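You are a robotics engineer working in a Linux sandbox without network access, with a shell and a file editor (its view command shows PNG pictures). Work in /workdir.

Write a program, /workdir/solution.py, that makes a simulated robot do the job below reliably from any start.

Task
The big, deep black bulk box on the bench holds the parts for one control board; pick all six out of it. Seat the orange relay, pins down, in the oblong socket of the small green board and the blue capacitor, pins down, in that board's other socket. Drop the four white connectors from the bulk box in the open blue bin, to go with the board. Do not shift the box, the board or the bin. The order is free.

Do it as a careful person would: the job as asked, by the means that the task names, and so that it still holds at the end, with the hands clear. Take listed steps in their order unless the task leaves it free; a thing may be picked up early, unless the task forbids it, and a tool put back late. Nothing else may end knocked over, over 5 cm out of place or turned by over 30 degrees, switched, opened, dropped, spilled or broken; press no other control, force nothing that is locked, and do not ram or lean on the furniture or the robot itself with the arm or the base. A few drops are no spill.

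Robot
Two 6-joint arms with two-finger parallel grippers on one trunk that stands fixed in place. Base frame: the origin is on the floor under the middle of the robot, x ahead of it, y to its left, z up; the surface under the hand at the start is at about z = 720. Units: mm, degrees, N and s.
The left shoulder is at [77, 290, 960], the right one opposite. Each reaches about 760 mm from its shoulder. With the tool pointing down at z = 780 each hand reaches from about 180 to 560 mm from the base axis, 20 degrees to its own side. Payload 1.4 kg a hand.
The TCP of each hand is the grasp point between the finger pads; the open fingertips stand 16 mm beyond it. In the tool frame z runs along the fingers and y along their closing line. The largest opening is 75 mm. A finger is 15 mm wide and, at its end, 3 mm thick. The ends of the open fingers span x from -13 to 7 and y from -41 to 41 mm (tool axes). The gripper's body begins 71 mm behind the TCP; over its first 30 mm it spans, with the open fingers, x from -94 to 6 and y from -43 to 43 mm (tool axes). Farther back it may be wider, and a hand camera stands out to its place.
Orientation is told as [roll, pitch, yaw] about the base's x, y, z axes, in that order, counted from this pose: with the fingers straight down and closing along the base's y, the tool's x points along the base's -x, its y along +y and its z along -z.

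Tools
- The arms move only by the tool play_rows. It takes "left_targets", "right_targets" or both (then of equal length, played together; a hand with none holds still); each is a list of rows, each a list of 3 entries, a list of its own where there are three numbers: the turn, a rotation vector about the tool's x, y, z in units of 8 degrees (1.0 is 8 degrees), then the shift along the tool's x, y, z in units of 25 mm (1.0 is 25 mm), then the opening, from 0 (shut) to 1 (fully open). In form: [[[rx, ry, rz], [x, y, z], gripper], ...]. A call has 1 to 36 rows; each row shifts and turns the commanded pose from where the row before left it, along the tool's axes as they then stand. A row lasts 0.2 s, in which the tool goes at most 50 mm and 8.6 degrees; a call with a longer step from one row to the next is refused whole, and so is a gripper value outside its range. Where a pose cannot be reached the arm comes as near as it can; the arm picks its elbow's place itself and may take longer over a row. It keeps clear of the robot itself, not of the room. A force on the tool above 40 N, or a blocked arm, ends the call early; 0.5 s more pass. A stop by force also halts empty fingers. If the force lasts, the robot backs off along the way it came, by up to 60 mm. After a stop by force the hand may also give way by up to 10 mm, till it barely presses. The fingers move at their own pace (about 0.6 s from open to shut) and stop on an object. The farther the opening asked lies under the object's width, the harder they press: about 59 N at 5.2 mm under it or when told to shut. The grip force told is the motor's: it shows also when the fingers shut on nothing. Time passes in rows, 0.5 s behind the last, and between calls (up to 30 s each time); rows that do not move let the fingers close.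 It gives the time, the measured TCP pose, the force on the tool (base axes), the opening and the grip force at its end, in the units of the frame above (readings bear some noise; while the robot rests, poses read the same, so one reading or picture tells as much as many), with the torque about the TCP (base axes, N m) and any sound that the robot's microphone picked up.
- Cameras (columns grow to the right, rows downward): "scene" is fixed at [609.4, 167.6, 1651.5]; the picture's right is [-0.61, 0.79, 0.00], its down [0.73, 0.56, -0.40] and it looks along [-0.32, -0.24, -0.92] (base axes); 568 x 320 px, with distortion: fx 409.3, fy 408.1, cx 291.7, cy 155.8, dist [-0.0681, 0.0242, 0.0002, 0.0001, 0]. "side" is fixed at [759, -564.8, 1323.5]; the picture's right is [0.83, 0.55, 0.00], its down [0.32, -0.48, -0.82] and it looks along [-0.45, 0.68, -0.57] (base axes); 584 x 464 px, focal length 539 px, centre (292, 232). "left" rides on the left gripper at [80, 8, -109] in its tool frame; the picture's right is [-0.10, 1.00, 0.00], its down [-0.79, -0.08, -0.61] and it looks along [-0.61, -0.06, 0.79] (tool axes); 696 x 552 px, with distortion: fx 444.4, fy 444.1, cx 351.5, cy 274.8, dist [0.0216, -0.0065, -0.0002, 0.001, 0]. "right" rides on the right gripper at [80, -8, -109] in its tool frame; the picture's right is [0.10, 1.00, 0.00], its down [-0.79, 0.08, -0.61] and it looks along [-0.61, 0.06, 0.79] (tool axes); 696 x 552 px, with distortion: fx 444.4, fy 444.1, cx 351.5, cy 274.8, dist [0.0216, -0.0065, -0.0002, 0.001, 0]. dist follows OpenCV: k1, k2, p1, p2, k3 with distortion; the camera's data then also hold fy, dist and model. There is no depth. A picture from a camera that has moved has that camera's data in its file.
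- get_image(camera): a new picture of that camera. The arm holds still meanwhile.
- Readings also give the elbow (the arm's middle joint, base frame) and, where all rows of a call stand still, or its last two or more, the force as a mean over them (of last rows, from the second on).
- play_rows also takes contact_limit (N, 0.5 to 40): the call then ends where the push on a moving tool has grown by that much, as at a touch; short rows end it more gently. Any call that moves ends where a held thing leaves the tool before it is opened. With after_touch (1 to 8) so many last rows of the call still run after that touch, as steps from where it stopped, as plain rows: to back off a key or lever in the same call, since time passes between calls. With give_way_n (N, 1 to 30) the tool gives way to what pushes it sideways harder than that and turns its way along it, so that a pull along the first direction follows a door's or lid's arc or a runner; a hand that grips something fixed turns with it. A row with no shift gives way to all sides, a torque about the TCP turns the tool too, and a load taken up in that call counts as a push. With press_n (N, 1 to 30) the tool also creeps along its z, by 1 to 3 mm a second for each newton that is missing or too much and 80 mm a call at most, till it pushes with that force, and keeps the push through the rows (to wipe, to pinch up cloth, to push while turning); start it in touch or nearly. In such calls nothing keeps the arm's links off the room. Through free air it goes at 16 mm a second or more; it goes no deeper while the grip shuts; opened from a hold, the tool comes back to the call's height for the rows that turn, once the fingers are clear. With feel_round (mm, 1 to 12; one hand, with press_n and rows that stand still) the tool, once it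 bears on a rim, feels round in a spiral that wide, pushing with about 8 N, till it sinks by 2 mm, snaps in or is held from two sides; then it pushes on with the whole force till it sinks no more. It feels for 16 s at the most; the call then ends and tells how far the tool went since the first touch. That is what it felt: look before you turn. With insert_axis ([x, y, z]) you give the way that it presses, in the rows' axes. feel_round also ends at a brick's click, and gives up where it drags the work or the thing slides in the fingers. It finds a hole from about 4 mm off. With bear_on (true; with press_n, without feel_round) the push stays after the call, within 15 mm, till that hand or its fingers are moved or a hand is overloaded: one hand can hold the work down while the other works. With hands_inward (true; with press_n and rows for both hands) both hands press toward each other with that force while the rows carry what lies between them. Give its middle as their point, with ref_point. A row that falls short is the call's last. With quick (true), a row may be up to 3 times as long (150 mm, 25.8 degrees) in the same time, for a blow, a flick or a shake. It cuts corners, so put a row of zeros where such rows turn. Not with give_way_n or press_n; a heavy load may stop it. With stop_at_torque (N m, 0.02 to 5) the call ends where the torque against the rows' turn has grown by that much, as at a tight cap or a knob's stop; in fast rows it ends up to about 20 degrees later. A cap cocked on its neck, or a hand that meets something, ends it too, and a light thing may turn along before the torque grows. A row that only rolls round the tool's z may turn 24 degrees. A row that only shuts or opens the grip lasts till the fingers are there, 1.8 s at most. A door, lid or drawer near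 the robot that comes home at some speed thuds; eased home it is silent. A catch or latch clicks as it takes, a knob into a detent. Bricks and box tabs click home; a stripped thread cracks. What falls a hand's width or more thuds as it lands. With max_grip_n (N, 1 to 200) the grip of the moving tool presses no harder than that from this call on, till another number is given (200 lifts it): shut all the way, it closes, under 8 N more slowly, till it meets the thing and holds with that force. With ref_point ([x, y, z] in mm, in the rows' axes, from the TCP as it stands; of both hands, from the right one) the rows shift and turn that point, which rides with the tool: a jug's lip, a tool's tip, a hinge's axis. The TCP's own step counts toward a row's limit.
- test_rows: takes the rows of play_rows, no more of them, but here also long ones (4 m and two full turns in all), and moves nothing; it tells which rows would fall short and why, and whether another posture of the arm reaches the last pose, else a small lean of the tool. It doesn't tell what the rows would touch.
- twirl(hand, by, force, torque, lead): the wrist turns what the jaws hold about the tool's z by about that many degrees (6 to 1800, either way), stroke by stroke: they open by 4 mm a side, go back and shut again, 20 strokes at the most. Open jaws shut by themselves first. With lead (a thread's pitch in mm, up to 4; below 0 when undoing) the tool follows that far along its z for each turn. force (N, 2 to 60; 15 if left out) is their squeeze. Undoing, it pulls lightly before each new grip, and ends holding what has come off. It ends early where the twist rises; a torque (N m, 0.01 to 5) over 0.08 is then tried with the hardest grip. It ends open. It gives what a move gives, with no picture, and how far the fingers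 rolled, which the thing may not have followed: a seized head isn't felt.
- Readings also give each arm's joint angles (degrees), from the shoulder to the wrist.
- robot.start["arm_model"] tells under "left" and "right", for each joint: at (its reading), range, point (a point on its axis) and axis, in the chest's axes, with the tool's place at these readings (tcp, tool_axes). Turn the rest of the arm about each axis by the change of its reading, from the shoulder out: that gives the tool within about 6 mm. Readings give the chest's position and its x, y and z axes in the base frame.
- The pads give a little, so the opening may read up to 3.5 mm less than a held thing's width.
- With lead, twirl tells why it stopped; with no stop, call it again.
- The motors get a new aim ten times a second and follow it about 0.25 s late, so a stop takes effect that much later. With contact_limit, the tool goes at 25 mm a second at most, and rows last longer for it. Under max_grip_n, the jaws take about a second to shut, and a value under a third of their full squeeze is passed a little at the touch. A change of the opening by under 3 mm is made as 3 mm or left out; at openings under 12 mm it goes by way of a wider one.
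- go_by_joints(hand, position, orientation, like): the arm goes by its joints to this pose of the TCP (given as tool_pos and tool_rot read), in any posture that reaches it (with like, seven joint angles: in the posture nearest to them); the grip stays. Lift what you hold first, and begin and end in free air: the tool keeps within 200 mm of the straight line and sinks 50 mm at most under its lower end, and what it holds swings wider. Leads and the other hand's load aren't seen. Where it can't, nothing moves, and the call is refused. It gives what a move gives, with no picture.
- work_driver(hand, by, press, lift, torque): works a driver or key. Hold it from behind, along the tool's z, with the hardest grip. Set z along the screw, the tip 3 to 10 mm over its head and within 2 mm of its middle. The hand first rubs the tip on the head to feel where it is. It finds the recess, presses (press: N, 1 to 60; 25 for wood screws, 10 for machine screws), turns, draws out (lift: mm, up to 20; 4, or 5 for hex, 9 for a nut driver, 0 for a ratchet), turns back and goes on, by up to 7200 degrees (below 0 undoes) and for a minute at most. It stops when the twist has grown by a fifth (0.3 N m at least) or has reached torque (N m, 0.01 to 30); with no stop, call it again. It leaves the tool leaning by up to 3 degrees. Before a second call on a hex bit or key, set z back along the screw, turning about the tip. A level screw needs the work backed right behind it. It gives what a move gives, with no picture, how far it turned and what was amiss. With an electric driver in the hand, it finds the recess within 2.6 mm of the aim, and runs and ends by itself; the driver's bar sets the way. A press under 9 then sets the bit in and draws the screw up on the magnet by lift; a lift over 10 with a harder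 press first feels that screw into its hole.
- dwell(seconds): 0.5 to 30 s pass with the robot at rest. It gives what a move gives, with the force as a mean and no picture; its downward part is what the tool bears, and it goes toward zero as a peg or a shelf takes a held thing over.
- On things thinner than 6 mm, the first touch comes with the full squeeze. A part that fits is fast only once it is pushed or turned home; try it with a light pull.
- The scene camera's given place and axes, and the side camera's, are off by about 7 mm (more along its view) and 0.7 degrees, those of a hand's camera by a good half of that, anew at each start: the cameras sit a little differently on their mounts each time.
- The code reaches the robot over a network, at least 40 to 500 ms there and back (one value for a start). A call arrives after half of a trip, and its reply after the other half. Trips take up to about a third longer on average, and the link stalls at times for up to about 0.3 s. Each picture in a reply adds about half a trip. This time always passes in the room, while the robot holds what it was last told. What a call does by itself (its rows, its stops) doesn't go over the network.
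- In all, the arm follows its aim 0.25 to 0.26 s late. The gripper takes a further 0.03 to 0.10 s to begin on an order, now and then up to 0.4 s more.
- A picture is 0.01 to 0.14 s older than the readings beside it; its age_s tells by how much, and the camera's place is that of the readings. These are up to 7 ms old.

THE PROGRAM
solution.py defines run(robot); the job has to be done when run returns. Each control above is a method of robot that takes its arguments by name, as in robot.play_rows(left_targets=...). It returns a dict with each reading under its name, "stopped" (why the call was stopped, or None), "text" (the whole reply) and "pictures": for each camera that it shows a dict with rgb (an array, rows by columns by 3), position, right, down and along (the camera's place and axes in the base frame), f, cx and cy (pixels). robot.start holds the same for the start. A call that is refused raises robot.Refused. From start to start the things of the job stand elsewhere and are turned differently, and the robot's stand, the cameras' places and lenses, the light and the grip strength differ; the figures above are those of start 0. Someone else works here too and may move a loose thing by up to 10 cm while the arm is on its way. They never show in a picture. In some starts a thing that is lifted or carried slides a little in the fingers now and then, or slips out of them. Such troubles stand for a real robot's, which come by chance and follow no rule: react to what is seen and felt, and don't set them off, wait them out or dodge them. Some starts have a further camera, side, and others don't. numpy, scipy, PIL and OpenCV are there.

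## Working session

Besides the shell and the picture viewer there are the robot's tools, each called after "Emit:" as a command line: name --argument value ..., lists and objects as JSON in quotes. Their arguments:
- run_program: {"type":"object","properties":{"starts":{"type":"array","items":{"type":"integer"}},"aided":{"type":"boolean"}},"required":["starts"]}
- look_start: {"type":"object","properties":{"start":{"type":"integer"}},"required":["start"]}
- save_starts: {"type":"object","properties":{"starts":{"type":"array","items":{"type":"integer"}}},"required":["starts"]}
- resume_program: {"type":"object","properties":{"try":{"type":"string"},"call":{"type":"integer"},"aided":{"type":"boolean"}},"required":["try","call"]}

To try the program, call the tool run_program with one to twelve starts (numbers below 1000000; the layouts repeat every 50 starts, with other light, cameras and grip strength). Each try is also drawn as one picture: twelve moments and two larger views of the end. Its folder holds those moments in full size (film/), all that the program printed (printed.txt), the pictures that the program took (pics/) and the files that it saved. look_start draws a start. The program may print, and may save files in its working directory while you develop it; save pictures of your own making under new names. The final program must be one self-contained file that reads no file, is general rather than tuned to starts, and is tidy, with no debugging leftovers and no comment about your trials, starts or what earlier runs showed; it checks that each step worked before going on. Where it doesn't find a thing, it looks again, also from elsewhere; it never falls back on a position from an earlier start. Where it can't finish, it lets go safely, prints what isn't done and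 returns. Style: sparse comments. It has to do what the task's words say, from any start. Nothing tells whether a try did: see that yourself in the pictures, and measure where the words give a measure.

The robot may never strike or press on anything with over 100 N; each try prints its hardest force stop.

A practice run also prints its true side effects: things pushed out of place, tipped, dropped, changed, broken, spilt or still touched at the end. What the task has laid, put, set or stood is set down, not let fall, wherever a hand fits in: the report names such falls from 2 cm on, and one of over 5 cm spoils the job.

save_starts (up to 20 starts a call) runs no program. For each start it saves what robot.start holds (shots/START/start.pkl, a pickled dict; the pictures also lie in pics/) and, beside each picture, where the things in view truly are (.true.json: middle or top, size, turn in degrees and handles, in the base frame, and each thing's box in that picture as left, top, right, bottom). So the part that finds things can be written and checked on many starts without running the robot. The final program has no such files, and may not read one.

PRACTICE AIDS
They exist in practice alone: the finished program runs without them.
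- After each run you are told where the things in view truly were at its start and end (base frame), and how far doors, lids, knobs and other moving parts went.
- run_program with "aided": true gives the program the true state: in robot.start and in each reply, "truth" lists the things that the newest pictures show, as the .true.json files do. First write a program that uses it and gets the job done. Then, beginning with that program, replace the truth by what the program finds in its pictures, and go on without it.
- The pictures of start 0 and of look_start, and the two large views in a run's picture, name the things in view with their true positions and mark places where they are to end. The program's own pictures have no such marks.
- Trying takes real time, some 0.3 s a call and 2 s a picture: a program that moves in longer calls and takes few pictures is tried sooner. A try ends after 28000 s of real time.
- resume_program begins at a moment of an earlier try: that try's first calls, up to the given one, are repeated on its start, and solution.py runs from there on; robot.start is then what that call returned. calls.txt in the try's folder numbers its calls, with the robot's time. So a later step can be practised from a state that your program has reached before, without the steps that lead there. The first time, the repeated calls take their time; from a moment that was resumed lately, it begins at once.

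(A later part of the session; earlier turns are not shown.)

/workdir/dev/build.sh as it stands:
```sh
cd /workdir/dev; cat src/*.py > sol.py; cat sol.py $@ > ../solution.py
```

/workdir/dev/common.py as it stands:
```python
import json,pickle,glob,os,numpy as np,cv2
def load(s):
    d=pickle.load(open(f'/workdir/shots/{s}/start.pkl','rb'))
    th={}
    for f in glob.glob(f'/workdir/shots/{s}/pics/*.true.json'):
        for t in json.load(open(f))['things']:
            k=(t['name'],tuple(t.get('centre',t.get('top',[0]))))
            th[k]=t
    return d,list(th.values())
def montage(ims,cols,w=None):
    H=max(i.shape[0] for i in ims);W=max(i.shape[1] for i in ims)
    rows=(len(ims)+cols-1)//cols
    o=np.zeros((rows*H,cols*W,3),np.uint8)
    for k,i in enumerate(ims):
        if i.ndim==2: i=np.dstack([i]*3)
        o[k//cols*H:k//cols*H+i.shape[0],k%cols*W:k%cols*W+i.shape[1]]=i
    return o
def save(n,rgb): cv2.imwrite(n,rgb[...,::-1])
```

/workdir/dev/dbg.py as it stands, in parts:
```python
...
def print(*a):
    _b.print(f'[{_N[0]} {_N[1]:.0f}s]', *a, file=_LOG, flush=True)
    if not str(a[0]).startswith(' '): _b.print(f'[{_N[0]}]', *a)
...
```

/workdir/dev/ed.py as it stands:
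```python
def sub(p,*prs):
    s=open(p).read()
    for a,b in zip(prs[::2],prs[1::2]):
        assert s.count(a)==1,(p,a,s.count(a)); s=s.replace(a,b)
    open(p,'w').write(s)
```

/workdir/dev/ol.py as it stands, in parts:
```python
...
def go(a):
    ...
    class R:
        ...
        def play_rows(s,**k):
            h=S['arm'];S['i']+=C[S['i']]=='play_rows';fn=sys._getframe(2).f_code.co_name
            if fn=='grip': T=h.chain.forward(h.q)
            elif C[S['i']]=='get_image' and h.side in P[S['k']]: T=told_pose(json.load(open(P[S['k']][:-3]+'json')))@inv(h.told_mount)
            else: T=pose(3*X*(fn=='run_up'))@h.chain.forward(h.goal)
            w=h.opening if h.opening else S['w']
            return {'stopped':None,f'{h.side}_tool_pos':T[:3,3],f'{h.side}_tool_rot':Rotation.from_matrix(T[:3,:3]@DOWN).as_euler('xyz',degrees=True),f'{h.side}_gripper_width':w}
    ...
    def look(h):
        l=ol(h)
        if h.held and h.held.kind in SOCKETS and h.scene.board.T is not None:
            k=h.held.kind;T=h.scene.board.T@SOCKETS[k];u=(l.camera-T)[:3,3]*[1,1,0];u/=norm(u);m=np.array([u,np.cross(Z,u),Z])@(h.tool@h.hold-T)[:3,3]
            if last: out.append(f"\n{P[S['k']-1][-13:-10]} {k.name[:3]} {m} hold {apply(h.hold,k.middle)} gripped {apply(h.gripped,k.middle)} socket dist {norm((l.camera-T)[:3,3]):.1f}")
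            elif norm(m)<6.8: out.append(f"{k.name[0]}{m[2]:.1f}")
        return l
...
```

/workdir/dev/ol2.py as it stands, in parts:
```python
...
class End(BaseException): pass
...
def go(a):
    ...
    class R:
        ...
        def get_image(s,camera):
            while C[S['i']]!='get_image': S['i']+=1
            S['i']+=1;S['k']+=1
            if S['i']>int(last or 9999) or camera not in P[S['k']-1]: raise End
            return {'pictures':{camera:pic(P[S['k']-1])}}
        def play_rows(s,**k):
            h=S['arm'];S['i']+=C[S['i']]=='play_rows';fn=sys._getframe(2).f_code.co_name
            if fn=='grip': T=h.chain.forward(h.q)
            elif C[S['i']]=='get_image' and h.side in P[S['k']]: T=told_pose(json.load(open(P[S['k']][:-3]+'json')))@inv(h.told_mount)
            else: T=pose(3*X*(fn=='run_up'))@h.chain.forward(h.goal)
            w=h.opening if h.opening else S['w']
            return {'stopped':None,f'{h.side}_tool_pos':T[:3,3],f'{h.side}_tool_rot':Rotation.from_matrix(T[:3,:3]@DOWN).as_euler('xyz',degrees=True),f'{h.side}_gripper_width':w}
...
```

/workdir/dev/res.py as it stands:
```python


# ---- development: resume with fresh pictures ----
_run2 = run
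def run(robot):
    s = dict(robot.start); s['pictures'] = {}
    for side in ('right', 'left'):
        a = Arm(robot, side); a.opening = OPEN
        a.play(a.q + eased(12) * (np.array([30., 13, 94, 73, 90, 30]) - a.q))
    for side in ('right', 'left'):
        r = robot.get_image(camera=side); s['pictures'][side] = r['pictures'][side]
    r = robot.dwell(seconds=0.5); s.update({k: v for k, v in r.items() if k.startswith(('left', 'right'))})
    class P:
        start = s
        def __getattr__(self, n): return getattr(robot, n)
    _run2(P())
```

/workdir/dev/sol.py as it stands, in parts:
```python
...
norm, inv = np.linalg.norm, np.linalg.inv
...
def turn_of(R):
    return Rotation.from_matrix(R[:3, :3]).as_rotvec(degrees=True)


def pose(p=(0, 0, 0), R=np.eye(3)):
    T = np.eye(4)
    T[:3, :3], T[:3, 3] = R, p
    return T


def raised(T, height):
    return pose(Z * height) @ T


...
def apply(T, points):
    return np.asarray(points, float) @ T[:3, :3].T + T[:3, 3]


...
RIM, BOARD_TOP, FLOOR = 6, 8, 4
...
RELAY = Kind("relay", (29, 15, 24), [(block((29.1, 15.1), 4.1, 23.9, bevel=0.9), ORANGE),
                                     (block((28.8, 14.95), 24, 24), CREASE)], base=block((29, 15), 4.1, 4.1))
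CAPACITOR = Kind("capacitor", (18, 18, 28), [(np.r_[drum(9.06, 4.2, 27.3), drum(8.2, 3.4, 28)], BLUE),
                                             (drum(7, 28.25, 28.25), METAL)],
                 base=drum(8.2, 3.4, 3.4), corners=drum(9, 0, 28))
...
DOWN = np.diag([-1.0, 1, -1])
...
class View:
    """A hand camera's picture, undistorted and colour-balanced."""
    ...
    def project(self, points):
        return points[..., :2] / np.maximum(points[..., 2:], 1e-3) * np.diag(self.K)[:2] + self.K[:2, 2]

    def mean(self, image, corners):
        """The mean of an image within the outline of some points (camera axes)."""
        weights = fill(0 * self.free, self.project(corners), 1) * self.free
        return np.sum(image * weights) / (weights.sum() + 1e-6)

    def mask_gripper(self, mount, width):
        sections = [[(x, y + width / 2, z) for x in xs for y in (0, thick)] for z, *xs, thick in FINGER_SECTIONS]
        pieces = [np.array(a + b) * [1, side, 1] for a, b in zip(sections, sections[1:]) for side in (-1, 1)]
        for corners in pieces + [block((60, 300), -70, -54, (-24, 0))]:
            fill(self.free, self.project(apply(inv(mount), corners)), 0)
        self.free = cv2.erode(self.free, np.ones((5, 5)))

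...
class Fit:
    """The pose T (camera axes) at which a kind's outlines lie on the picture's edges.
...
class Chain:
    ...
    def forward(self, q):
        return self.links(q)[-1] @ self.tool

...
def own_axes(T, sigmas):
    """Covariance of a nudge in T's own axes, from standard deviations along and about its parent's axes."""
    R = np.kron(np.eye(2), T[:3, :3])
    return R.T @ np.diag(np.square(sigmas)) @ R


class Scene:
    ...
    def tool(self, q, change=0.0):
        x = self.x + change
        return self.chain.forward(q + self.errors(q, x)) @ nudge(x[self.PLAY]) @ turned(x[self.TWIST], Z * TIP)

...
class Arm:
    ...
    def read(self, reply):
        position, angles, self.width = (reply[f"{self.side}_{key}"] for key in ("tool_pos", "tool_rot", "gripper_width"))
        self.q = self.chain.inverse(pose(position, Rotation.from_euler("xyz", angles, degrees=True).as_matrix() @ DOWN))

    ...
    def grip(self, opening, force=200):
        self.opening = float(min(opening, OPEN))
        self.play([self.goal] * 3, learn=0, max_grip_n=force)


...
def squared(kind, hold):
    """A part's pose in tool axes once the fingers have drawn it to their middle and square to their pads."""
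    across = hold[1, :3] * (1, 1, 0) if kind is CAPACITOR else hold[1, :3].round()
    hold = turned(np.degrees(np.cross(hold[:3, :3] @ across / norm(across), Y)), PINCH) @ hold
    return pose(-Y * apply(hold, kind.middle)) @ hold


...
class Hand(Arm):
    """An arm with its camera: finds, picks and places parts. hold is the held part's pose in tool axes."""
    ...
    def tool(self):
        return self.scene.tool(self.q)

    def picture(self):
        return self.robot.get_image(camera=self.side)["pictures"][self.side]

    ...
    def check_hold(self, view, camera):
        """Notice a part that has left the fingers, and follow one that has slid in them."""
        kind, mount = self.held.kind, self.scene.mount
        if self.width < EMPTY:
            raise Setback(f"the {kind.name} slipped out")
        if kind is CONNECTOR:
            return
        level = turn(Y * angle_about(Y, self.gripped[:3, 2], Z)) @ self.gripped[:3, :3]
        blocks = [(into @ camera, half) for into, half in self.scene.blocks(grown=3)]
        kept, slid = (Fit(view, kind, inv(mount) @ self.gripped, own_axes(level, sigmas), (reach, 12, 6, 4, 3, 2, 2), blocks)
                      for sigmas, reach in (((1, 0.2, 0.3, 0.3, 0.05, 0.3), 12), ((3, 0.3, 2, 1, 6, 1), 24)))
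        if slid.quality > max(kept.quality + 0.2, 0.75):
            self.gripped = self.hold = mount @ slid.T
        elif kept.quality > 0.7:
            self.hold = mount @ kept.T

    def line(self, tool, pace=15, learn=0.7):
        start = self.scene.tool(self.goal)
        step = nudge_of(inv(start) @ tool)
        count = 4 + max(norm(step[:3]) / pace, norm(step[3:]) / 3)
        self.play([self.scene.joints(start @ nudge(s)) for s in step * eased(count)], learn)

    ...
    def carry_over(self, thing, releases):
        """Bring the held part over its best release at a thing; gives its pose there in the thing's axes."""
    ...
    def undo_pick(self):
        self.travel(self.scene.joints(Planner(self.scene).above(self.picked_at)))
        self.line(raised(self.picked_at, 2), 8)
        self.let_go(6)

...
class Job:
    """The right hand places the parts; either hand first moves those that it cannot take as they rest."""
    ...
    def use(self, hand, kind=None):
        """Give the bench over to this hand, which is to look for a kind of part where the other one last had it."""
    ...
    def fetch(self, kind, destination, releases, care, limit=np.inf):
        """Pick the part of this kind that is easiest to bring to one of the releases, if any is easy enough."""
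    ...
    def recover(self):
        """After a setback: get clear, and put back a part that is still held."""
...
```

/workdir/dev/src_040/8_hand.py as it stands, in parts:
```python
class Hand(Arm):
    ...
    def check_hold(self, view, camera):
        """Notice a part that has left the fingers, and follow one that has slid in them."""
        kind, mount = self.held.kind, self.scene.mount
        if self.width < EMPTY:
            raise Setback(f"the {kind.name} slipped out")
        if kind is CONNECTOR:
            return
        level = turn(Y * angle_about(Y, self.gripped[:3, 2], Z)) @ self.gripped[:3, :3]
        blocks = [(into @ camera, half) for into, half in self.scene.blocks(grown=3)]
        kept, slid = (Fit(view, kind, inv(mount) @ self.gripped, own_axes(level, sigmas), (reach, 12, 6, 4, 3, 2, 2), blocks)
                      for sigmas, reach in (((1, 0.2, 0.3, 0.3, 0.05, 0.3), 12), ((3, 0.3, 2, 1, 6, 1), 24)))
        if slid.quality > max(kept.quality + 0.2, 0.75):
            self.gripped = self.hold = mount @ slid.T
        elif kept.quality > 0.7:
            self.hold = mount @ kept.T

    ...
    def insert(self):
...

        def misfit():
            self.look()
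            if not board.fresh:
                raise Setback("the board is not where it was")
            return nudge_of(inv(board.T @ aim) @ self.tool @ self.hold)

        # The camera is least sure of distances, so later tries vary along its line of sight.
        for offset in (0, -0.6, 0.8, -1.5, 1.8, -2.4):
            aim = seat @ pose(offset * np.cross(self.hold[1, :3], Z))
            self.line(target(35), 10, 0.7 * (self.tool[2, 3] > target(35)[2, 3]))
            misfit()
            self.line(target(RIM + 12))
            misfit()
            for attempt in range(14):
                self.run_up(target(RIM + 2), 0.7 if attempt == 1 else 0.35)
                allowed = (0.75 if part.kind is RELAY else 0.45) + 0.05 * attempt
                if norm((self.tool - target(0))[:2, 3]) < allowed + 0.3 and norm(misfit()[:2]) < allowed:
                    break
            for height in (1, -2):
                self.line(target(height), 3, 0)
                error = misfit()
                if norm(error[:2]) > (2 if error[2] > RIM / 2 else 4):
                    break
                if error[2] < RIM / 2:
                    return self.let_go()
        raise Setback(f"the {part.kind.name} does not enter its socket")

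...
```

```bash
cd /workdir/dev; cat > gx.py <<'E'


# ---- development: gentle against hard grip, in-picture position of the part at each stage ----
_OUT = open('gx.txt', 'w'); _V = [0]
def _where(h, part, ref):
    view = View(h.picture(), h.cast); view.mask_gripper(h.scene.mount, h.width)
    f = Fit(view, part.kind, inv(h.scene.mount) @ ref, own_axes(ref[:3, :3], (4, 2, 0.01, 0.3, 0.05, 0.3)), (16, 12, 6, 4, 3, 2, 2))
    return (apply(h.scene.mount @ f.T, part.kind.middle) - apply(ref, part.kind.middle))[0]
def _close(h, part, width):
    t0 = h.tool; ref = squared(part.kind, inv(t0) @ part.T); o = [f"{part.kind.name[:3]} {'GH'[_V[0]]}"]
    def note(tag): o.append(f"{tag} {_where(h, part, ref):+.1f} {(inv(t0) @ h.tool)[[0, 2], 3]}")
    for force in ((6, 20), (200,))[_V[0]]:
        with contextlib.suppress(Setback): h.grip(0, force)
        note(force)
    h.held, h.picked_at = part, h.tool
    h.gripped = h.hold = squared(part.kind, inv(h.tool) @ part.T)
    part.T, part.hint, part.misses = None, None, []
    h.line(raised(h.scene.tool(h.goal), 12), 6); o.append(f"lift {_where(h, part, ref):+.1f}")
    h.grip(0); o.append(f"full {_where(h, part, ref):+.1f}")
    _b.print(*o, file=_OUT, flush=True)
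Hand.close_on = _close
def _work(self):
    h = self.right
    for i in range(12):
        kind = (CAPACITOR, CAPACITOR, RELAY)[i // 2 % 3]; _V[0] = i % 2
        try:
            self.use(h, kind)
            if self.fetch(kind, h.scene.board, functools.partial(h.seats, kind), 1, 20):
                h.carry_over(h.scene.board, functools.partial(h.seats, kind)); h.undo_pick()
        except Setback: self.recover()
Job.work = _work
E
bash build.sh dbg.py gx.py
```

```text
(no output)
```

Emit:
run_program --starts '[519,513,523]' --aided true

```text
start 519: the program ran to its end; ended at 633 s after 320 calls; force stops 0; side effects: none; picture: runs/046_start519/film.png
truly, at the start (base frame, mm): orange relay middle [360.0, 5.0, 736.0], turned -90.0 degrees; green board relay socket top [324.0, -162.0, 728.0], turned -70.0 degrees; blue capacitor middle [420.0, 5.0, 738.0], turned -90.0 degrees; green board capacitor socket top [345.0, -218.0, 728.0], turned -70.0 degrees; white connector middle [420.0, 100.0, 732.0], turned -70.0 degrees; blue parts bin middle [595.0, -90.0, 745.0], turned -90.0 degrees; white connector middle [425.0, 60.0, 732.0], turned -20.0 degrees; white connector middle [365.0, 100.0, 732.0], turned -90.0 degrees; white connector middle [360.0, 60.0, 732.0], turned -45.0 degrees; black bulk box middle [380.0, 60.0, 762.0], turned 0.0 degrees; green control board middle [325.0, -199.0, 727.0], turned -70.0 degrees; board brush middle [560.0, 80.0, 736.0], turned 0.0 degrees; parts scale tare button middle [554.0, 185.0, 739.0], slid to -0.0 (shut 0.0, open 2.0); flux remover spray button middle [670.0, 85.0, 862.0], slid to -0.0 (shut 0.0, open 3.0); job card middle [400.0, 400.0, 720.0], turned -90.0 degrees; flux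 remover can middle [670.0, 85.0, 785.0], turned -90.0 degrees
truly, at the end (base frame, mm): orange relay middle [357.0, 5.0, 736.0], turned -89.0 degrees; green board relay socket top [324.0, -162.0, 728.0], turned -70.0 degrees; blue capacitor middle [387.0, 55.0, 738.0], turned -99.0 degrees; green board capacitor socket top [345.0, -218.0, 728.0], turned -70.0 degrees; white connector middle [420.0, 100.0, 732.0], turned -70.0 degrees; blue parts bin middle [595.0, -90.0, 745.0], turned -90.0 degrees; white connector middle [425.0, 60.0, 732.0], turned -20.0 degrees; white connector middle [365.0, 100.0, 732.0], turned -90.0 degrees; white connector middle [360.0, 60.0, 732.0], turned -45.0 degrees; black bulk box middle [380.0, 60.0, 762.0], turned 0.0 degrees; green control board middle [325.0, -199.0, 727.0], turned -70.0 degrees; board brush middle [560.0, 80.0, 736.0], turned 0.0 degrees; job card middle [400.0, 400.0, 720.0], turned -90.0 degrees; parts scale tare button middle [554.0, 185.0, 739.0], slid to -0.0 (shut 0.0, open 2.0); blue ink pad middle [400.0, 550.0, 726.0], turned -90.0 degrees; flux remover can middle [670.0, 85.0, 785.0], turned -90.0 degrees
truly, parts that move: parts scale tare button slides from 0 (shut) to 2 (open) mm: -0 at the start, -0 to -0 on the way, -0 at the end; flux remover spray button slides from 0 (shut) to 3 (open) mm: -0 at the start, -0 to -0 on the way, -0 at the end
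[320] real 807 cpu 74 sim 633 pics 84

start 513: the program ran to its end; ended at 587 s after 297 calls; force stops 0; side effects: none; picture: runs/046_start513/film.png
truly, at the start (base frame, mm): orange relay middle [360.0, 5.0, 736.0], turned -90.0 degrees; green board relay socket top [334.0, -152.0, 728.0], turned 2.0 degrees; blue capacitor middle [420.0, 5.0, 738.0], turned -90.0 degrees; green board capacitor socket top [394.0, -150.0, 728.0], turned 2.0 degrees; white connector middle [420.0, 100.0, 732.0], turned -70.0 degrees; blue parts bin middle [595.0, -90.0, 745.0], turned -90.0 degrees; white connector middle [425.0, 60.0, 732.0], turned -20.0 degrees; white connector middle [365.0, 100.0, 732.0], turned -90.0 degrees; white connector middle [360.0, 60.0, 732.0], turned -45.0 degrees; green control board middle [369.0, -163.0, 727.0], turned 2.0 degrees; black bulk box middle [380.0, 60.0, 762.0], turned 0.0 degrees; sponge middle [580.0, -260.0, 736.0]; parts scale tare button middle [554.0, 185.0, 739.0], slid to -0.0 (shut 0.0, open 2.0); board brush middle [560.0, 80.0, 736.0], turned 0.0 degrees; job card middle [400.0, 400.0, 720.0], turned -90.0 degrees; flux remover spray button middle [670.0, 85.0, 862.0], slid to -0.0 (shut 0.0, open 3.0)
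truly, at the end (base frame, mm): orange relay middle [298.0, 27.0, 736.0], turned -92.0 degrees; green board relay socket top [334.0, -152.0, 728.0], turned 2.0 degrees; blue capacitor middle [410.0, -4.0, 738.0], turned -89.0 degrees; green board capacitor socket top [394.0, -150.0, 728.0], turned 2.0 degrees; white connector middle [420.0, 100.0, 732.0], turned -70.0 degrees; blue parts bin middle [595.0, -90.0, 745.0], turned -90.0 degrees; white connector middle [425.0, 60.0, 732.0], turned -20.0 degrees; white connector middle [365.0, 100.0, 732.0], turned -90.0 degrees; white connector middle [360.0, 60.0, 732.0], turned -45.0 degrees; black bulk box middle [380.0, 60.0, 762.0], turned 0.0 degrees; green control board middle [369.0, -163.0, 727.0], turned 2.0 degrees; job card middle [400.0, 400.0, 720.0], turned -90.0 degrees; board brush middle [560.0, 80.0, 736.0], turned 0.0 degrees; parts scale tare button middle [554.0, 185.0, 739.0], slid to -0.0 (shut 0.0, open 2.0); blue ink pad middle [400.0, 550.0, 726.0], turned -90.0 degrees; flux remover can middle [670.0, 85.0, 785.0], turned -90.0 degrees
truly, parts that move: parts scale tare button slides from 0 (shut) to 2 (open) mm: -0 at the start, -0 to -0 on the way, -0 at the end; flux remover spray button slides from 0 (shut) to 3 (open) mm: -0 at the start, -0 to -0 on the way, -0 at the end
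[119] Setback: the relay is not where it was
[297] real 742 cpu 65 sim 586 pics 78

start 523: the program ran to its end; ended at 608 s after 280 calls; force stops 0; side effects: none; picture: runs/046_start523/film.png
truly, at the start (base frame, mm): orange relay middle [360.0, 55.0, 736.0], turned -90.0 degrees; green board relay socket top [300.0, -202.0, 728.0], turned 45.0 degrees; blue capacitor middle [420.0, 55.0, 738.0], turned -90.0 degrees; green board capacitor socket top [342.0, -160.0, 728.0], turned 45.0 degrees; white connector middle [420.0, 150.0, 732.0], turned -70.0 degrees; blue parts bin middle [595.0, -40.0, 745.0], turned -90.0 degrees; white connector middle [425.0, 110.0, 732.0], turned -20.0 degrees; white connector middle [365.0, 150.0, 732.0], turned -90.0 degrees; white connector middle [360.0, 110.0, 732.0], turned -45.0 degrees; green control board middle [333.0, -186.0, 727.0], turned 45.0 degrees; black bulk box middle [380.0, 110.0, 762.0], turned 0.0 degrees; board brush middle [560.0, 130.0, 736.0], turned 0.0 degrees; sponge middle [580.0, -210.0, 736.0]; parts scale tare button middle [554.0, 235.0, 739.0], slid to -0.0 (shut 0.0, open 2.0); flux remover spray button middle [670.0, 135.0, 862.0], slid to -0.0 (shut 0.0, open 3.0); flux remover can middle [670.0, 135.0, 785.0], turned -90.0 degrees
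truly, at the end (base frame, mm): orange relay middle [356.0, 52.0, 736.0], turned -90.0 degrees; green board relay socket top [300.0, -202.0, 728.0], turned 45.0 degrees; blue capacitor middle [466.0, 33.0, 738.0], turned -91.0 degrees; green board capacitor socket top [342.0, -160.0, 728.0], turned 45.0 degrees; white connector middle [420.0, 149.0, 732.0], turned -70.0 degrees; blue parts bin middle [595.0, -40.0, 745.0], turned -90.0 degrees; white connector middle [425.0, 109.0, 732.0], turned -20.0 degrees; white connector middle [365.0, 149.0, 732.0], turned -90.0 degrees; white connector middle [360.0, 109.0, 732.0], turned -45.0 degrees; black bulk box middle [380.0, 109.0, 762.0], turned 0.0 degrees; board brush middle [560.0, 130.0, 736.0], turned 0.0 degrees; green control board middle [333.0, -186.0, 727.0], turned 45.0 degrees; job card middle [400.0, 450.0, 720.0], turned -90.0 degrees; parts scale tare button middle [554.0, 235.0, 739.0], slid to -0.0 (shut 0.0, open 2.0); flux remover can middle [670.0, 135.0, 785.0], turned -90.0 degrees; flux remover spray button middle [670.0, 135.0, 862.0], slid to -0.0 (shut 0.0, open 3.0)
truly, parts that move: parts scale tare button slides from 0 (shut) to 2 (open) mm: -0 at the start, -0 to -0 on the way, -0 at the end; flux remover spray button slides from 0 (shut) to 3 (open) mm: -0 at the start, -0 to -0 on the way, -0 at the end; label printer switch turns from 0 (shut) to 60 (open) degrees: 0 at the start, 0 to 0 on the way, 0 at the end
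[87] Setback: the fingers miss the capacitor
[164] Setback: the capacitor is not where it was
[173] Setback: the capacitor is not where it was
[280] real 732 cpu 70 sim 607 pics 80
```

```bash
cd /workdir/dev; bash build.sh; for f in ../runs/045_*/gx.txt; do echo $f; sort -s -k1,2 $f; done
```

```text
../runs/045_*/gx.txtsort: cannot read: '../runs/045_*/gx.txt': No such file or directory
```

```bash
cd /workdir/dev; for f in ../runs/046_*/gx.txt; do echo $f; sort -s -k1,2 $f; done
```

```text
../runs/046_start513/gx.txt
cap G 6 -1.3 [ 1.2  1.5] 20 -1.3 [ 1.5  1.5] lift -1.3 full -1.3
cap G 6 -0.2 [ 1.8  0.1] 20 -0.2 [ 1.8  0.1] lift -0.2 full -0.2
cap G 6 -1.7 [ 1.3  2.2] 20 -1.7 [ 1.0  2.1] lift -1.6 full -1.6
cap G 6 -2.0 [ 1.9  1.5] 20 -2.0 [ 1.9  1.5] lift -2.0 full -2.0
cap H 200 -0.9 [ 1.0  1.1] lift -0.9 full -0.9
cap H 200 -1.4 [ 2.1  2.0] lift -1.4 full -1.4
cap H 200 -0.4 [ 1.1  0.7] lift -0.5 full -0.5
cap H 200 -0.6 [ 1.3  0.7] lift -0.6 full -0.6
rel G 6 -2.7 [ 0.5  2.1] 20 -2.7 [ 0.8  2.2] lift -2.7 full -2.7
rel H 200 +0.2 [ 0.4  0.5] lift +0.2 full +0.2
rel H 200 -1.9 [ 1.7  1.8] lift -1.9 full -1.9
../runs/046_start519/gx.txt
cap G 6 -2.0 [ 0.7  2.2] 20 -2.0 [ 0.8  2.3] lift -2.0 full -2.0
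cap G 6 -0.9 [ 1.0  0.9] 20 -0.9 [ 1.2  0.9] lift -0.9 full -0.9
cap G 6 -2.1 [-0.5  2.0] 20 -2.1 [ 0.5  1.7] lift -2.1 full -2.0
cap G 6 -0.9 [-0.3  1.3] 20 -0.9 [-0.1  1.3] lift -1.0 full -1.0
cap H 200 -0.8 [ 0.4  0.7] lift -0.8 full -0.8
cap H 200 -1.7 [ 0.7  1.8] lift -1.7 full -1.7
cap H 200 -0.4 [-0.7  0.3] lift -0.4 full -0.3
cap H 200 -0.6 [-0.4  1.1] lift -0.6 full -0.6
rel G 6 -1.7 [ 1.0  1.8] 20 -1.6 [ 1.0  1.8] lift -1.6 full -1.6
rel G 6 -2.3 [ 1.4  1.7] 20 -2.3 [ 1.6  1.8] lift -2.3 full -2.3
rel H 200 +0.4 [-0.5  0.4] lift +0.4 full +0.4
rel H 200 +0.2 [ 0.5  0.2] lift +0.3 full +0.3
../runs/046_start523/gx.txt
cap G 6 -5.5 [ 3.6  3.4] 20 -5.5 [ 3.5  3.4] lift -5.4 full -5.4
cap G 6 -0.5 [-0.5  1.8] 20 -0.5 [-1.4  2.0] lift -0.5 full -0.5
cap H 200 -0.2 [ 0.3  0.6] lift -0.3 full -0.3
cap H 200 -1.1 [ 1.3  0.6] lift -1.0 full -1.0
cap H 200 +0.0 [-0.7  0.7] lift -0.0 full -0.0
rel G 6 -4.5 [ 3.0  3.4] 20 -4.5 [ 2.5  3.6] lift -4.4 full -4.4
rel G 6 -1.6 [ 1.3  1.5] 20 -1.6 [ 1.6  1.4] lift -1.6 full -1.5
rel H 200 -0.7 [ 1.3  0.1] lift -0.7 full -0.7
rel H 200 -0.2 [ 0.3  0.7] lift -0.2 full -0.2
```

```bash
cd /workdir; cat > solution.py <<'E'
def run(robot):
    def show(r):
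        print(r["time"], r["right_tool_pos"], r["right_tool_rot"], r["right_ft_force"], r["right_gripper_width"], r["right_gripper_force"], r["stopped"])
    show(robot.start)
    print([t for t in robot.start["truth"] if t["name"] == "blue capacitor"])
    robot.get_image(camera="right")
    show(robot.dwell(seconds=0.5))
    show(robot.dwell(seconds=2))
    for f in (6, 20):
        show(robot.play_rows(right_targets=[[[0, 0, 0], [0, 0, 0], 0]] * 4, max_grip_n=f))
E
python3 -c "
import json
for n in ('066','070','076'): d=json.load(open(f'/workdir/runs/043_start519/pics/{n}_right.json'));print(n,d['position'],d.get('age_s'))"
```

```text
066 [471.9, -50.6, 886.5] 0.089
070 [473.5, -48.5, 866.9] 0.111
076 [473.4, -47.4, 884.7] 0.085
```

Emit:
resume_program --try "043_start519" --call 54 --aided true

```text
start 519: the program ran to its end; ended at 119 s after 5 calls; force stops 0; side effects: board done capacitor is still touched; picture: runs/047_start519/film.png
truly, at the start (base frame, mm): orange relay middle [360.0, 5.0, 736.0], turned -90.0 degrees; green board relay socket top [324.0, -162.0, 728.0], turned -70.0 degrees; blue capacitor middle [420.0, 5.0, 738.0], turned -90.0 degrees; green board capacitor socket top [345.0, -218.0, 728.0], turned -70.0 degrees; white connector middle [420.0, 100.0, 732.0], turned -70.0 degrees; blue parts bin middle [595.0, -90.0, 745.0], turned -90.0 degrees; white connector middle [425.0, 60.0, 732.0], turned -20.0 degrees; white connector middle [365.0, 100.0, 732.0], turned -90.0 degrees; white connector middle [360.0, 60.0, 732.0], turned -45.0 degrees; black bulk box middle [380.0, 60.0, 762.0], turned 0.0 degrees; green control board middle [325.0, -199.0, 727.0], turned -70.0 degrees; board brush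 middle [560.0, 80.0, 736.0], turned 0.0 degrees; parts scale tare button middle [554.0, 185.0, 739.0], slid to -0.0 (shut 0.0, open 2.0); flux remover spray button middle [670.0, 85.0, 862.0], slid to -0.0 (shut 0.0, open 3.0); job card middle [400.0, 400.0, 720.0], turned -90.0 degrees; flux remover can middle [670.0, 85.0, 785.0], turned -90.0 degrees
truly, at the end (base frame, mm): orange relay middle [323.0, -163.0, 740.0], turned 110.0 degrees; green board relay socket top [324.0, -162.0, 728.0], turned -70.0 degrees; blue capacitor middle [419.0, 4.0, 738.0], turned -89.0 degrees; green board capacitor socket top [345.0, -218.0, 728.0], turned -70.0 degrees; white connector middle [420.0, 100.0, 732.0], turned -70.0 degrees; blue parts bin middle [595.0, -90.0, 745.0], turned -90.0 degrees; white connector middle [425.0, 60.0, 732.0], turned -20.0 degrees; white connector middle [365.0, 100.0, 732.0], turned -90.0 degrees; white connector middle [360.0, 60.0, 732.0], turned -45.0 degrees; black bulk box middle [380.0, 60.0, 762.0], turned 0.0 degrees; board brush middle [560.0, 80.0, 736.0], turned 0.0 degrees; green control board middle [325.0, -199.0, 727.0], turned -70.0 degrees; parts scale tare button middle [554.0, 185.0, 739.0], slid to -0.0 (shut 0.0, open 2.0); job card middle [400.0, 400.0, 720.0], turned -90.0 degrees; flux remover can middle [670.0, 85.0, 785.0], turned -90.0 degrees; flux remover spray button middle [670.0, 85.0, 862.0], slid to -0.0 (shut 0.0, open 3.0)
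truly, parts that move: parts scale tare button slides from 0 (shut) to 2 (open) mm: -0 at the start, -0 to -0 on the way, -0 at the end; flux remover spray button slides from 0 (shut) to 3 (open) mm: -0 at the start, -0 to -0 on the way, -0 at the end
110.8 [416.5, 8.6, 758.7] [-2.6, -0.5, 133.3] [0.4, 0.8, 1.4] 34.8 0.2 None
[{'name': 'blue capacitor', 'centre': [420.0, 5.0, 738.0], 'size': [18.0, 18.0, 28.0], 'yaw': -90.0, 'tilt': 0, 'foot_top_z': [724.0, 752.0]}]
112.3 [416.7, 8.8, 758.5] [-2.7, -0.5, 133.3] [0.5, -0.7, 1.5] 34.8 0.0 None
115.0 [416.5, 8.7, 758.3] [-2.7, -0.5, 133.3] [-0.5, -1.2, 2.0] 34.8 0.1 None
117.7 [414.7, 7.1, 756.4] [-2.1, -0.5, 133.2] [-2.5, -3.9, 1.7] 17.2 7.0 None
119.2 [415.4, 7.6, 756.3] [-2.3, -0.4, 133.3] [1.5, 0.7, 1.4] 16.8 16.0 None
```

```bash
cd /workdir/dev; bash build.sh
```

```text
(no output)
```

```bash
cd /workdir/dev; export OMP_NUM_THREADS=1; python3 - <<'E'
s=open('ol.py').read()
s=s.replace("if fn=='grip': T=h.chain.forward(h.q)","if fn=='grip' and S['i'] in(56,57): T=pose([415.4,7.6,756.3],Rotation.from_euler('xyz',[-2.3,-0.4,133.3],degrees=True).as_matrix()@DOWN)\n            elif fn=='grip': T=h.chain.forward(h.q)")
s=s.replace(" socket dist {norm((l.camera-T)[:3,3]):.1f}"," tilt {(h.tool@h.hold)[:2,2]*57.3} board {T[:2,2]*57.3}")
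open('ol3.py','w').write(s)
E
python3 ol3.py 043_start519:83 2>&1 | tail -10; sed -n 53,86p ../runs/043_start519/calls.txt | awk '{printf "%s:%s%s ",$1,$2,substr($4,1,1)}'
```

```text
076 cap [218.6  90.9  12.7] hold [-4.4 -0.0 17.9] gripped [-1.9 -0.0 18.3] tilt [-0.2  0.2] board [0.0 0.1] 
081 cap [-3.1 -0.0 98.7] hold [-4.5  0.0 18.1] gripped [-1.9 -0.0 18.3] tilt [-0.1 -0.0] board [0.0 0.1] 
083 cap [ 1.5  1.0 34.7] hold [-4.4  0.0 17.9] gripped [-1.9 -0.0 18.3] tilt [-1.3  0.2] board [0.1 0.1] 
085 cap [ 1.2 -0.4 18.2] hold [-4.3  0.0 17.8] gripped [-1.9 -0.0 18.3] tilt [-1.6  0.2] board [0.1 0.1] 
088 cap [ 0.8 -0.0  7.4] hold [-4.3  0.1 17.7] gripped [-1.9 -0.0 18.3] tilt [-1.5  0.2] board [0.1 0.1] 
090 cap [0.7 0.5 8.6] hold [-4.3  0.0 17.7] gripped [-1.9 -0.0 18.3] tilt [-1.4  0.5] board [0.1 0.1] 
095 cap [0.6 0.4 9.8] hold [-4.3  0.0 17.7] gripped [-1.9 -0.0 18.3] tilt [-1.5  0.3] board [0.1 0.1] 
097 cap [1.0 1.0 7.1] hold [-4.3  0.0 17.7] gripped [-1.9 -0.0 18.3] tilt [-1.4  0.6] board [0.1 0.1] 
100 cap [0.7 0.0 8.6] hold [-4.2  0.1 17.7] gripped [-1.9 -0.0 18.3] tilt [-1.4  0.4] board [0.1 0.1] 
102 cap [-0.2  0.0  3.2] hold [-5.0  0.1 18.3] gripped [-1.9 -0.0 18.3] tilt [-1.3  0.4] board [0.1 0.1]
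53:108.6p 54:110.8p 55:111.0g 56:114.6p 57:116.1p 58:118.0p 59:119.5p 60:119.7g 61:122.8p 62:129.7p 63:129.9g 64:133.0p 65:133.2g 66:135.3p 67:135.5g 68:138.0p 69:138.2g 70:140.7p 71:140.8g 72:143.3p 73:145.6p 74:147.9p 75:148.1g 76:150.6p 77:150.8g 78:153.3p 79:153.5g 80:155.8p 81:156.0g 82:157.9p 83:160.2p 84:160.4g 85:163.2p 86:165.7p 
```

```bash
cd /workdir/dev; export OMP_NUM_THREADS=1; sed -i 's/_getframe(2)/_getframe(3)/' ol.py ol2.py ol3.py; python3 ol3.py 043_start519:83 2>&1 | tail -10 | sed -n '1p;3p;8,10p'
```

```text
076 cap [218.6  89.9  14.1] hold [-3.3 -0.0 16.4] gripped [-3.1  0.0 15.9] tilt [ 0.0 -0.1] board [0.0 0.1] 
083 cap [ 2.8  1.0 36.3] hold [-3.1  0.0 16.2] gripped [-3.1  0.0 15.9] tilt [-1.6  0.3] board [0.1 0.1] 
097 cap [2.2 1.0 8.7] hold [-3.0 -0.0 16.0] gripped [-3.1  0.0 15.9] tilt [-1.7  0.7] board [0.1 0.1] 
100 cap [ 1.9  0.1 10.1] hold [-3.1 -0.0 16.1] gripped [-3.1  0.0 15.9] tilt [-1.7  0.5] board [0.1 0.1] 
102 cap [1.8 0.0 5.5] hold [-3.0  0.0 16.0] gripped [-3.1  0.0 15.9] tilt [-1.6  0.6] board [0.1 0.1]
```

```bash
cd /workdir; cat > solution.py <<'E'
def run(robot):
    r = robot.start
    print(r["time"], r["right_tool_pos"], r["right_tool_rot"], r["right_ft_force"], r["right_gripper_width"], r["right_gripper_force"], r["stopped"])
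    print([t for t in robot.get_image(camera="right")["truth"] if t["name"] == "blue capacitor"])
E
```

```text
(no output)
```

Emit:
resume_program --try "043_start519" --call 57 --aided true

```text
start 519: the program ran to its end; ended at 116 s after 1 calls; force stops 0; side effects: board done capacitor is still touched; picture: runs/048_start519/film.png
truly, at the start (base frame, mm): orange relay middle [360.0, 5.0, 736.0], turned -90.0 degrees; green board relay socket top [324.0, -162.0, 728.0], turned -70.0 degrees; blue capacitor middle [420.0, 5.0, 738.0], turned -90.0 degrees; green board capacitor socket top [345.0, -218.0, 728.0], turned -70.0 degrees; white connector middle [420.0, 100.0, 732.0], turned -70.0 degrees; blue parts bin middle [595.0, -90.0, 745.0], turned -90.0 degrees; white connector middle [425.0, 60.0, 732.0], turned -20.0 degrees; white connector middle [365.0, 100.0, 732.0], turned -90.0 degrees; white connector middle [360.0, 60.0, 732.0], turned -45.0 degrees; black bulk box middle [380.0, 60.0, 762.0], turned 0.0 degrees; green control board middle [325.0, -199.0, 727.0], turned -70.0 degrees; board brush middle [560.0, 80.0, 736.0], turned 0.0 degrees; parts scale tare button middle [554.0, 185.0, 739.0], slid to -0.0 (shut 0.0, open 2.0); flux remover spray button middle [670.0, 85.0, 862.0], slid to -0.0 (shut 0.0, open 3.0); job card middle [400.0, 400.0, 720.0], turned -90.0 degrees; flux remover can middle [670.0, 85.0, 785.0], turned -90.0 degrees
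truly, at the end (base frame, mm): orange relay middle [323.0, -163.0, 740.0], turned 110.0 degrees; green board relay socket top [324.0, -162.0, 728.0], turned -70.0 degrees; blue capacitor middle [419.0, 4.0, 738.0], turned -89.0 degrees; green board capacitor socket top [345.0, -218.0, 728.0], turned -70.0 degrees; white connector middle [420.0, 100.0, 732.0], turned -70.0 degrees; blue parts bin middle [595.0, -90.0, 745.0], turned -90.0 degrees; white connector middle [425.0, 60.0, 732.0], turned -20.0 degrees; white connector middle [365.0, 100.0, 732.0], turned -90.0 degrees; white connector middle [360.0, 60.0, 732.0], turned -45.0 degrees; black bulk box middle [380.0, 60.0, 762.0], turned 0.0 degrees; board brush middle [560.0, 80.0, 736.0], turned 0.0 degrees; green control board middle [325.0, -199.0, 727.0], turned -70.0 degrees; parts scale tare button middle [554.0, 185.0, 739.0], slid to -0.0 (shut 0.0, open 2.0); job card middle [400.0, 400.0, 720.0], turned -90.0 degrees; flux remover can middle [670.0, 85.0, 785.0], turned -90.0 degrees; flux remover spray button middle [670.0, 85.0, 862.0], slid to -0.0 (shut 0.0, open 3.0)
truly, parts that move: parts scale tare button slides from 0 (shut) to 2 (open) mm: -0 at the start, -0 to -0 on the way, -0 at the end; flux remover spray button slides from 0 (shut) to 3 (open) mm: -0 at the start, -0 to -0 on the way, -0 at the end
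116.1 [415.9, 7.5, 756.0] [-2.4, -0.3, 133.3] [0.9, 0.1, 1.4] 16.8 15.8 None
[{'name': 'blue capacitor', 'centre': [419.0, 4.0, 738.0], 'size': [18.0, 18.0, 28.0], 'yaw': -89.0, 'tilt': 0, 'foot_top_z': [724.0, 752.0]}]
```

```bash
cd /workdir/dev; bash build.sh; ls ../runs/048_start519/pics
```

```text
076_right.json
076_right.png
```

```bash
cd /workdir/dev; export OMP_NUM_THREADS=1; sed -i 's/\[415.4,7.6,756.3\]/[415.9,7.5,756.0]/; s/\[-2.3,-0.4,133.3\]/[-2.4,-0.3,133.3]/' ol3.py; python3 - <<'E'
s=open('sol.py').read()
s=s.replace("        if slid.quality > max(","        if kind is CAPACITOR: print(f'kept {kept.quality:.2f}', apply(mount@kept.T,kind.middle), f'slid {slid.quality:.2f}', apply(mount@slid.T,kind.middle), turn_of(mount@slid.T@inv(self.gripped)))\n        if slid.quality > max(")
open('sol.py','w').write(s)
E
python3 ol3.py 043_start519:83 2>&1 | grep -v rel | cut -c1-90 | sed -n '1,10p;20,21p'; bash build.sh
```

```text
043_start519 
076 cap [218.6  89.8  14.3] hold [-3.2 -0.1 16.2] gripped [-3.6 -0.0 15.6] tilt [ 0.1 -0.2
081 cap [-3.4  0.0 97.7] hold [-5.2  0.0 19.2] gripped [-5.2  0.0 19.2] tilt [ 1.5 -0.4] b
083 cap [ 1.4  1.1 33.9] hold [-4.9  0.0 18.8] gripped [-5.2  0.0 19.2] tilt [ 0.3 -0.1] b
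085 cap [ 1.1 -0.3 17.3] hold [-4.8  0.0 18.6] gripped [-5.2  0.0 19.2] tilt [ 0.0 -0.0] b
088 cap [0.7 0.1 6.5] hold [-4.7  0.0 18.5] gripped [-5.2  0.0 19.2] tilt [ 0.1 -0.0] boar
090 cap [0.6 0.5 7.7] hold [-4.8  0.0 18.6] gripped [-5.2  0.0 19.2] tilt [0.2 0.3] board 
095 cap [0.6 0.5 9.0] hold [-4.8  0.0 18.6] gripped [-5.2  0.0 19.2] tilt [0.1 0.1] board 
097 cap [1.0 1.0 6.2] hold [-4.7  0.0 18.5] gripped [-5.2  0.0 19.2] tilt [0.2 0.3] board 
100 cap [0.6 0.1 7.7] hold [-4.7  0.0 18.6] gripped [-5.2  0.0 19.2] tilt [0.2 0.1] board 
```

```bash
cd /workdir/dev; grep -H SLID ../runs/*/log.txt | cut -c9- | head -20; grep -n "def \|^class" src/3_vis.py | head -14; grep -n -A6 "def project" src/3_vis.py
```

```text
012_start10/log.txt:[35 60s] SLID 0.7338883487664939 0.9538933716031219 [-1.5  0.6  2.6  1.3 -1.7  1.0]
012_start11/log.txt:[29 61s] SLID 0.8370829511889972 0.9595016532625499 [-0.5 -0.1 -2.4 -0.0  1.4 -0.3]
012_start11/log.txt:[47 92s] SLID 0.7667337497260824 0.9111875901160045 [-3.4  0.4  4.6  0.5 -1.8  0.1]
012_start11/log.txt:[49 94s] SLID 0.5507795600935769 0.97435894052858 [ 3.3 -0.3 -4.7 -0.3  1.9 -0.2]
012_start14/log.txt:[125 196s] SLID 0.5115306116858601 0.7355721387137327 [-2.2 -0.1 -4.3 -0.4 -0.2  0.2]
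012_start6/log.txt:[87 172s] SLID 0.5423727657555127 0.979128755719771 [  2.5   0.1   1.3   0.2 -12.5  -0.1]
012_start8/log.txt:[42 84s] SLID 0.7748445181065514 0.9639240140234278 [-0.7 -0.1 -2.8 -0.2 -0.7  0.1]
019_start18/log.txt:[19 38s] SLID 0.8255193648358439 0.9492009297371334 [-4.3  0.6  5.1  1.7 -0.1  0.9]
019_start18/log.txt:[26 50s] SLID 0.1864774357865972 0.8820141326841141 [ 3.6 -1.1 -5.7 -1.1  2.0 -0.4]
019_start18/log.txt:[29 55s] SLID 0.3855992026648754 0.8645650506187688 [ 0.1  0.0 -0.1  0.1  0.0  0.2]
019_start18/log.txt:[33 60s] SLID 0.3410793591709438 0.8769101338753119 [-0.0 -0.0  0.0  0.1 -0.1  0.0]
019_start18/log.txt:[57 91s] SLID 0.315266410438759 0.8823069387240048 [ 0.0 -0.0 -0.0  0.2 -0.1  0.0]
019_start18/log.txt:[120 192s] SLID 0.7382502820756023 0.966478671936809 [ 0.2 -0.5  2.0 -2.8  0.9 -0.5]
019_start2/log.txt:[72 126s] SLID 0.6773366688387896 0.8757234413973494 [-2.6  1.2  4.4  2.1 -2.0  1.1]
019_start6/log.txt:[115 258s] SLID 0.6934252592057469 0.9100288724754643 [-3.7  0.9  4.5  1.7 -2.2  1.2]
020_start24/log.txt:[125 285s] SLID 0.5845874619319471 0.8034148646868056 [ 3.1 -0.2 -2.6  0.0  4.4 -0.0]
020_start24/log.txt:[127 290s] SLID 0.5585276267086755 0.877667118606463 [  1.2   0.3  -0.9   0.0 -14.5  -0.3]
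020_start26/log.txt:[20 38s] SLID 0.5116362473632843 0.9009137211737727 [-0.9 -0.1 -1.3  1.3 -0.6 -3.7]
020_start26/log.txt:[115 275s] SLID 0.7157124235462189 0.9273409476742951 [-0.3 -0.8  0.6 -3.2  0.8 -0.5]
022_start58/log.txt:[132 232s] SLID 0.700464364378461 0.9715733321994239 [-1.9  0.0  4.3  0.1  2.6  0.0]
1:def sample(image, uv):
8:def fill(image, uv, value):
12:def told_pose(picture):
16:def colour_cast(picture):
24:class View:
27:    def __init__(self, picture, cast):
39:    def project(self, points):
42:    def mean(self, image, corners):
47:    def mask_gripper(self, mount, width):
54:    def sees(self, points, blocks=()):
65:def find_mount(views, mount):
87:def outline(view, T, kind):
113:def edges(image, uv, normals, tints, reach):
125:def wrong_end(view, kind, T, blocks):
39:    def project(self, points):
40-        return points[..., :2] / np.maximum(points[..., 2:], 1e-3) * np.diag(self.K)[:2] + self.K[:2, 2]
41-
42-    def mean(self, image, corners):
43-        """The mean of an image within the outline of some points (camera axes)."""
44-        weights = fill(0 * self.free, self.project(corners), 1) * self.free
45-        return np.sum(image * weights) / (weights.sum() + 1e-6)
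```

```bash
cd /workdir/dev; export OMP_NUM_THREADS=1; python3 - <<'E'
from ed import sub
sub('src/8_hand.py',
"""        if slid.quality > max(kept.quality + 0.2, 0.75):
""",
"""        before, after = (view.project(apply(T, kind.corners)) for T in (inv(mount) @ self.gripped, slid.T))
        if slid.quality > max(kept.quality + 0.2, 0.75) and norm(after - before, axis=1).mean() > 4:
""")
sub('src/8_hand.py','and follow one that has slid in them.','and follow one that has visibly slid in them.')
sub('src/8_hand.py',"for offset in (0, -0.6, 0.8, -1.5, 1.8, -2.4):","for tries, offset in enumerate((0, -0.6, 0.8, -1.5, 1.8, -2.4)):")
sub('src/8_hand.py',"                if error[2] < RIM / 2:\n","                if error[2] < RIM / 3 + 0.2 * tries:\n")
E
bash build.sh; python3 ol3.py 043_start519:83 2>&1 | grep -v rel | cut -c1-80 | sed -n '3p;10,11p'; cp -r src src_048; bash build.sh dbg.py res.py
```

```text
081 cap [ -2.0  -0.0 100.5] hold [-3.3  0.0 16.4] gripped [-3.6 -0.0 15.6] tilt 
100 cap [ 2.0  0.1 10.3] hold [-2.9 -0.0 15.9] gripped [-3.6 -0.0 15.6] tilt [-1
102 cap [1.9 0.0 5.7] hold [-2.9 -0.0 15.8] gripped [-3.6 -0.0 15.6] tilt [-1.7 
```

Emit:
resume_program --try "043_start519" --call 87 --aided true

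```text
start 519: the program ran to its end; ended at 968 s after 380 calls; force stops 0; side effects: none; picture: runs/049_start519/film.png
truly, at the start (base frame, mm): orange relay middle [360.0, 5.0, 736.0], turned -90.0 degrees; green board relay socket top [324.0, -162.0, 728.0], turned -70.0 degrees; blue capacitor middle [420.0, 5.0, 738.0], turned -90.0 degrees; green board capacitor socket top [345.0, -218.0, 728.0], turned -70.0 degrees; white connector middle [420.0, 100.0, 732.0], turned -70.0 degrees; blue parts bin middle [595.0, -90.0, 745.0], turned -90.0 degrees; white connector middle [425.0, 60.0, 732.0], turned -20.0 degrees; white connector middle [365.0, 100.0, 732.0], turned -90.0 degrees; white connector middle [360.0, 60.0, 732.0], turned -45.0 degrees; black bulk box middle [380.0, 60.0, 762.0], turned 0.0 degrees; green control board middle [325.0, -199.0, 727.0], turned -70.0 degrees; board brush middle [560.0, 80.0, 736.0], turned 0.0 degrees; parts scale tare button middle [554.0, 185.0, 739.0], slid to -0.0 (shut 0.0, open 2.0); flux remover spray button middle [670.0, 85.0, 862.0], slid to -0.0 (shut 0.0, open 3.0); job card middle [400.0, 400.0, 720.0], turned -90.0 degrees; flux remover can middle [670.0, 85.0, 785.0], turned -90.0 degrees
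truly, at the end (base frame, mm): orange relay middle [323.0, -163.0, 740.0], turned 110.0 degrees; green board relay socket top [324.0, -162.0, 728.0], turned -70.0 degrees; blue capacitor middle [345.0, -219.0, 742.0], turned 61.0 degrees; green board capacitor socket top [345.0, -218.0, 728.0], turned -70.0 degrees; white connector middle [623.0, -124.0, 731.0], turned -125.0 degrees; blue parts bin middle [595.0, -90.0, 745.0], turned -90.0 degrees; white connector middle [629.0, -146.0, 732.0], turned -135.0 degrees; white connector middle [591.0, -56.0, 732.0], turned 107.0 degrees; white connector middle [594.0, -151.0, 732.0], turned 86.0 degrees; job card middle [400.0, 400.0, 720.0], turned -90.0 degrees; green control board middle [325.0, -199.0, 727.0], turned -70.0 degrees; blue ink pad middle [400.0, 550.0, 726.0], turned -90.0 degrees; sponge middle [580.0, -260.0, 736.0]; parts scale tare button middle [554.0, 185.0, 739.0], slid to -0.0 (shut 0.0, open 2.0); blue wiping cloth middle [482.0, -642.0, 801.0], its own corners [[360.0, -516.0, 801.0], [355.0, -755.0, 802.0], [597.0, -762.0, 801.0], [601.0, -523.0, 801.0]], 100% lying open; black bulk box middle [380.0, 60.0, 762.0], turned 0.0 degrees
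truly, parts that move: parts scale tare button slides from 0 (shut) to 2 (open) mm: -0 at the start, -0 to -0 on the way, -0 at the end; flux remover spray button slides from 0 (shut) to 3 (open) mm: -0 at the start, -0 to -0 on the way, -0 at the end; print button slides from 0 (shut) to 3 (open) mm: -0 at the start, -0 to -0 on the way, -0 at the end; top cabinet drawer slides from 0 (shut) to 420 (open) mm: 0 at the start, 0 to 0 on the way, 0 at the end; label printer switch turns from 0 (shut) to 60 (open) degrees: 0 at the start, 0 to 0 on the way, 0 at the end
[57] Setback: the capacitor is not where it was
[67] Setback: there is no room by the capacitor
[81] Setback: the capacitor is not where it was
[143] Setback: the fingers miss the capacitor
[157] Setback: the capacitor is not where it was
[368] review 4 1
[374] review 4 2
[375] real 1021 cpu 85 sim 968 pics 146
```

```bash
cd /workdir/dev; bash build.sh
```

```text
(no output)
```

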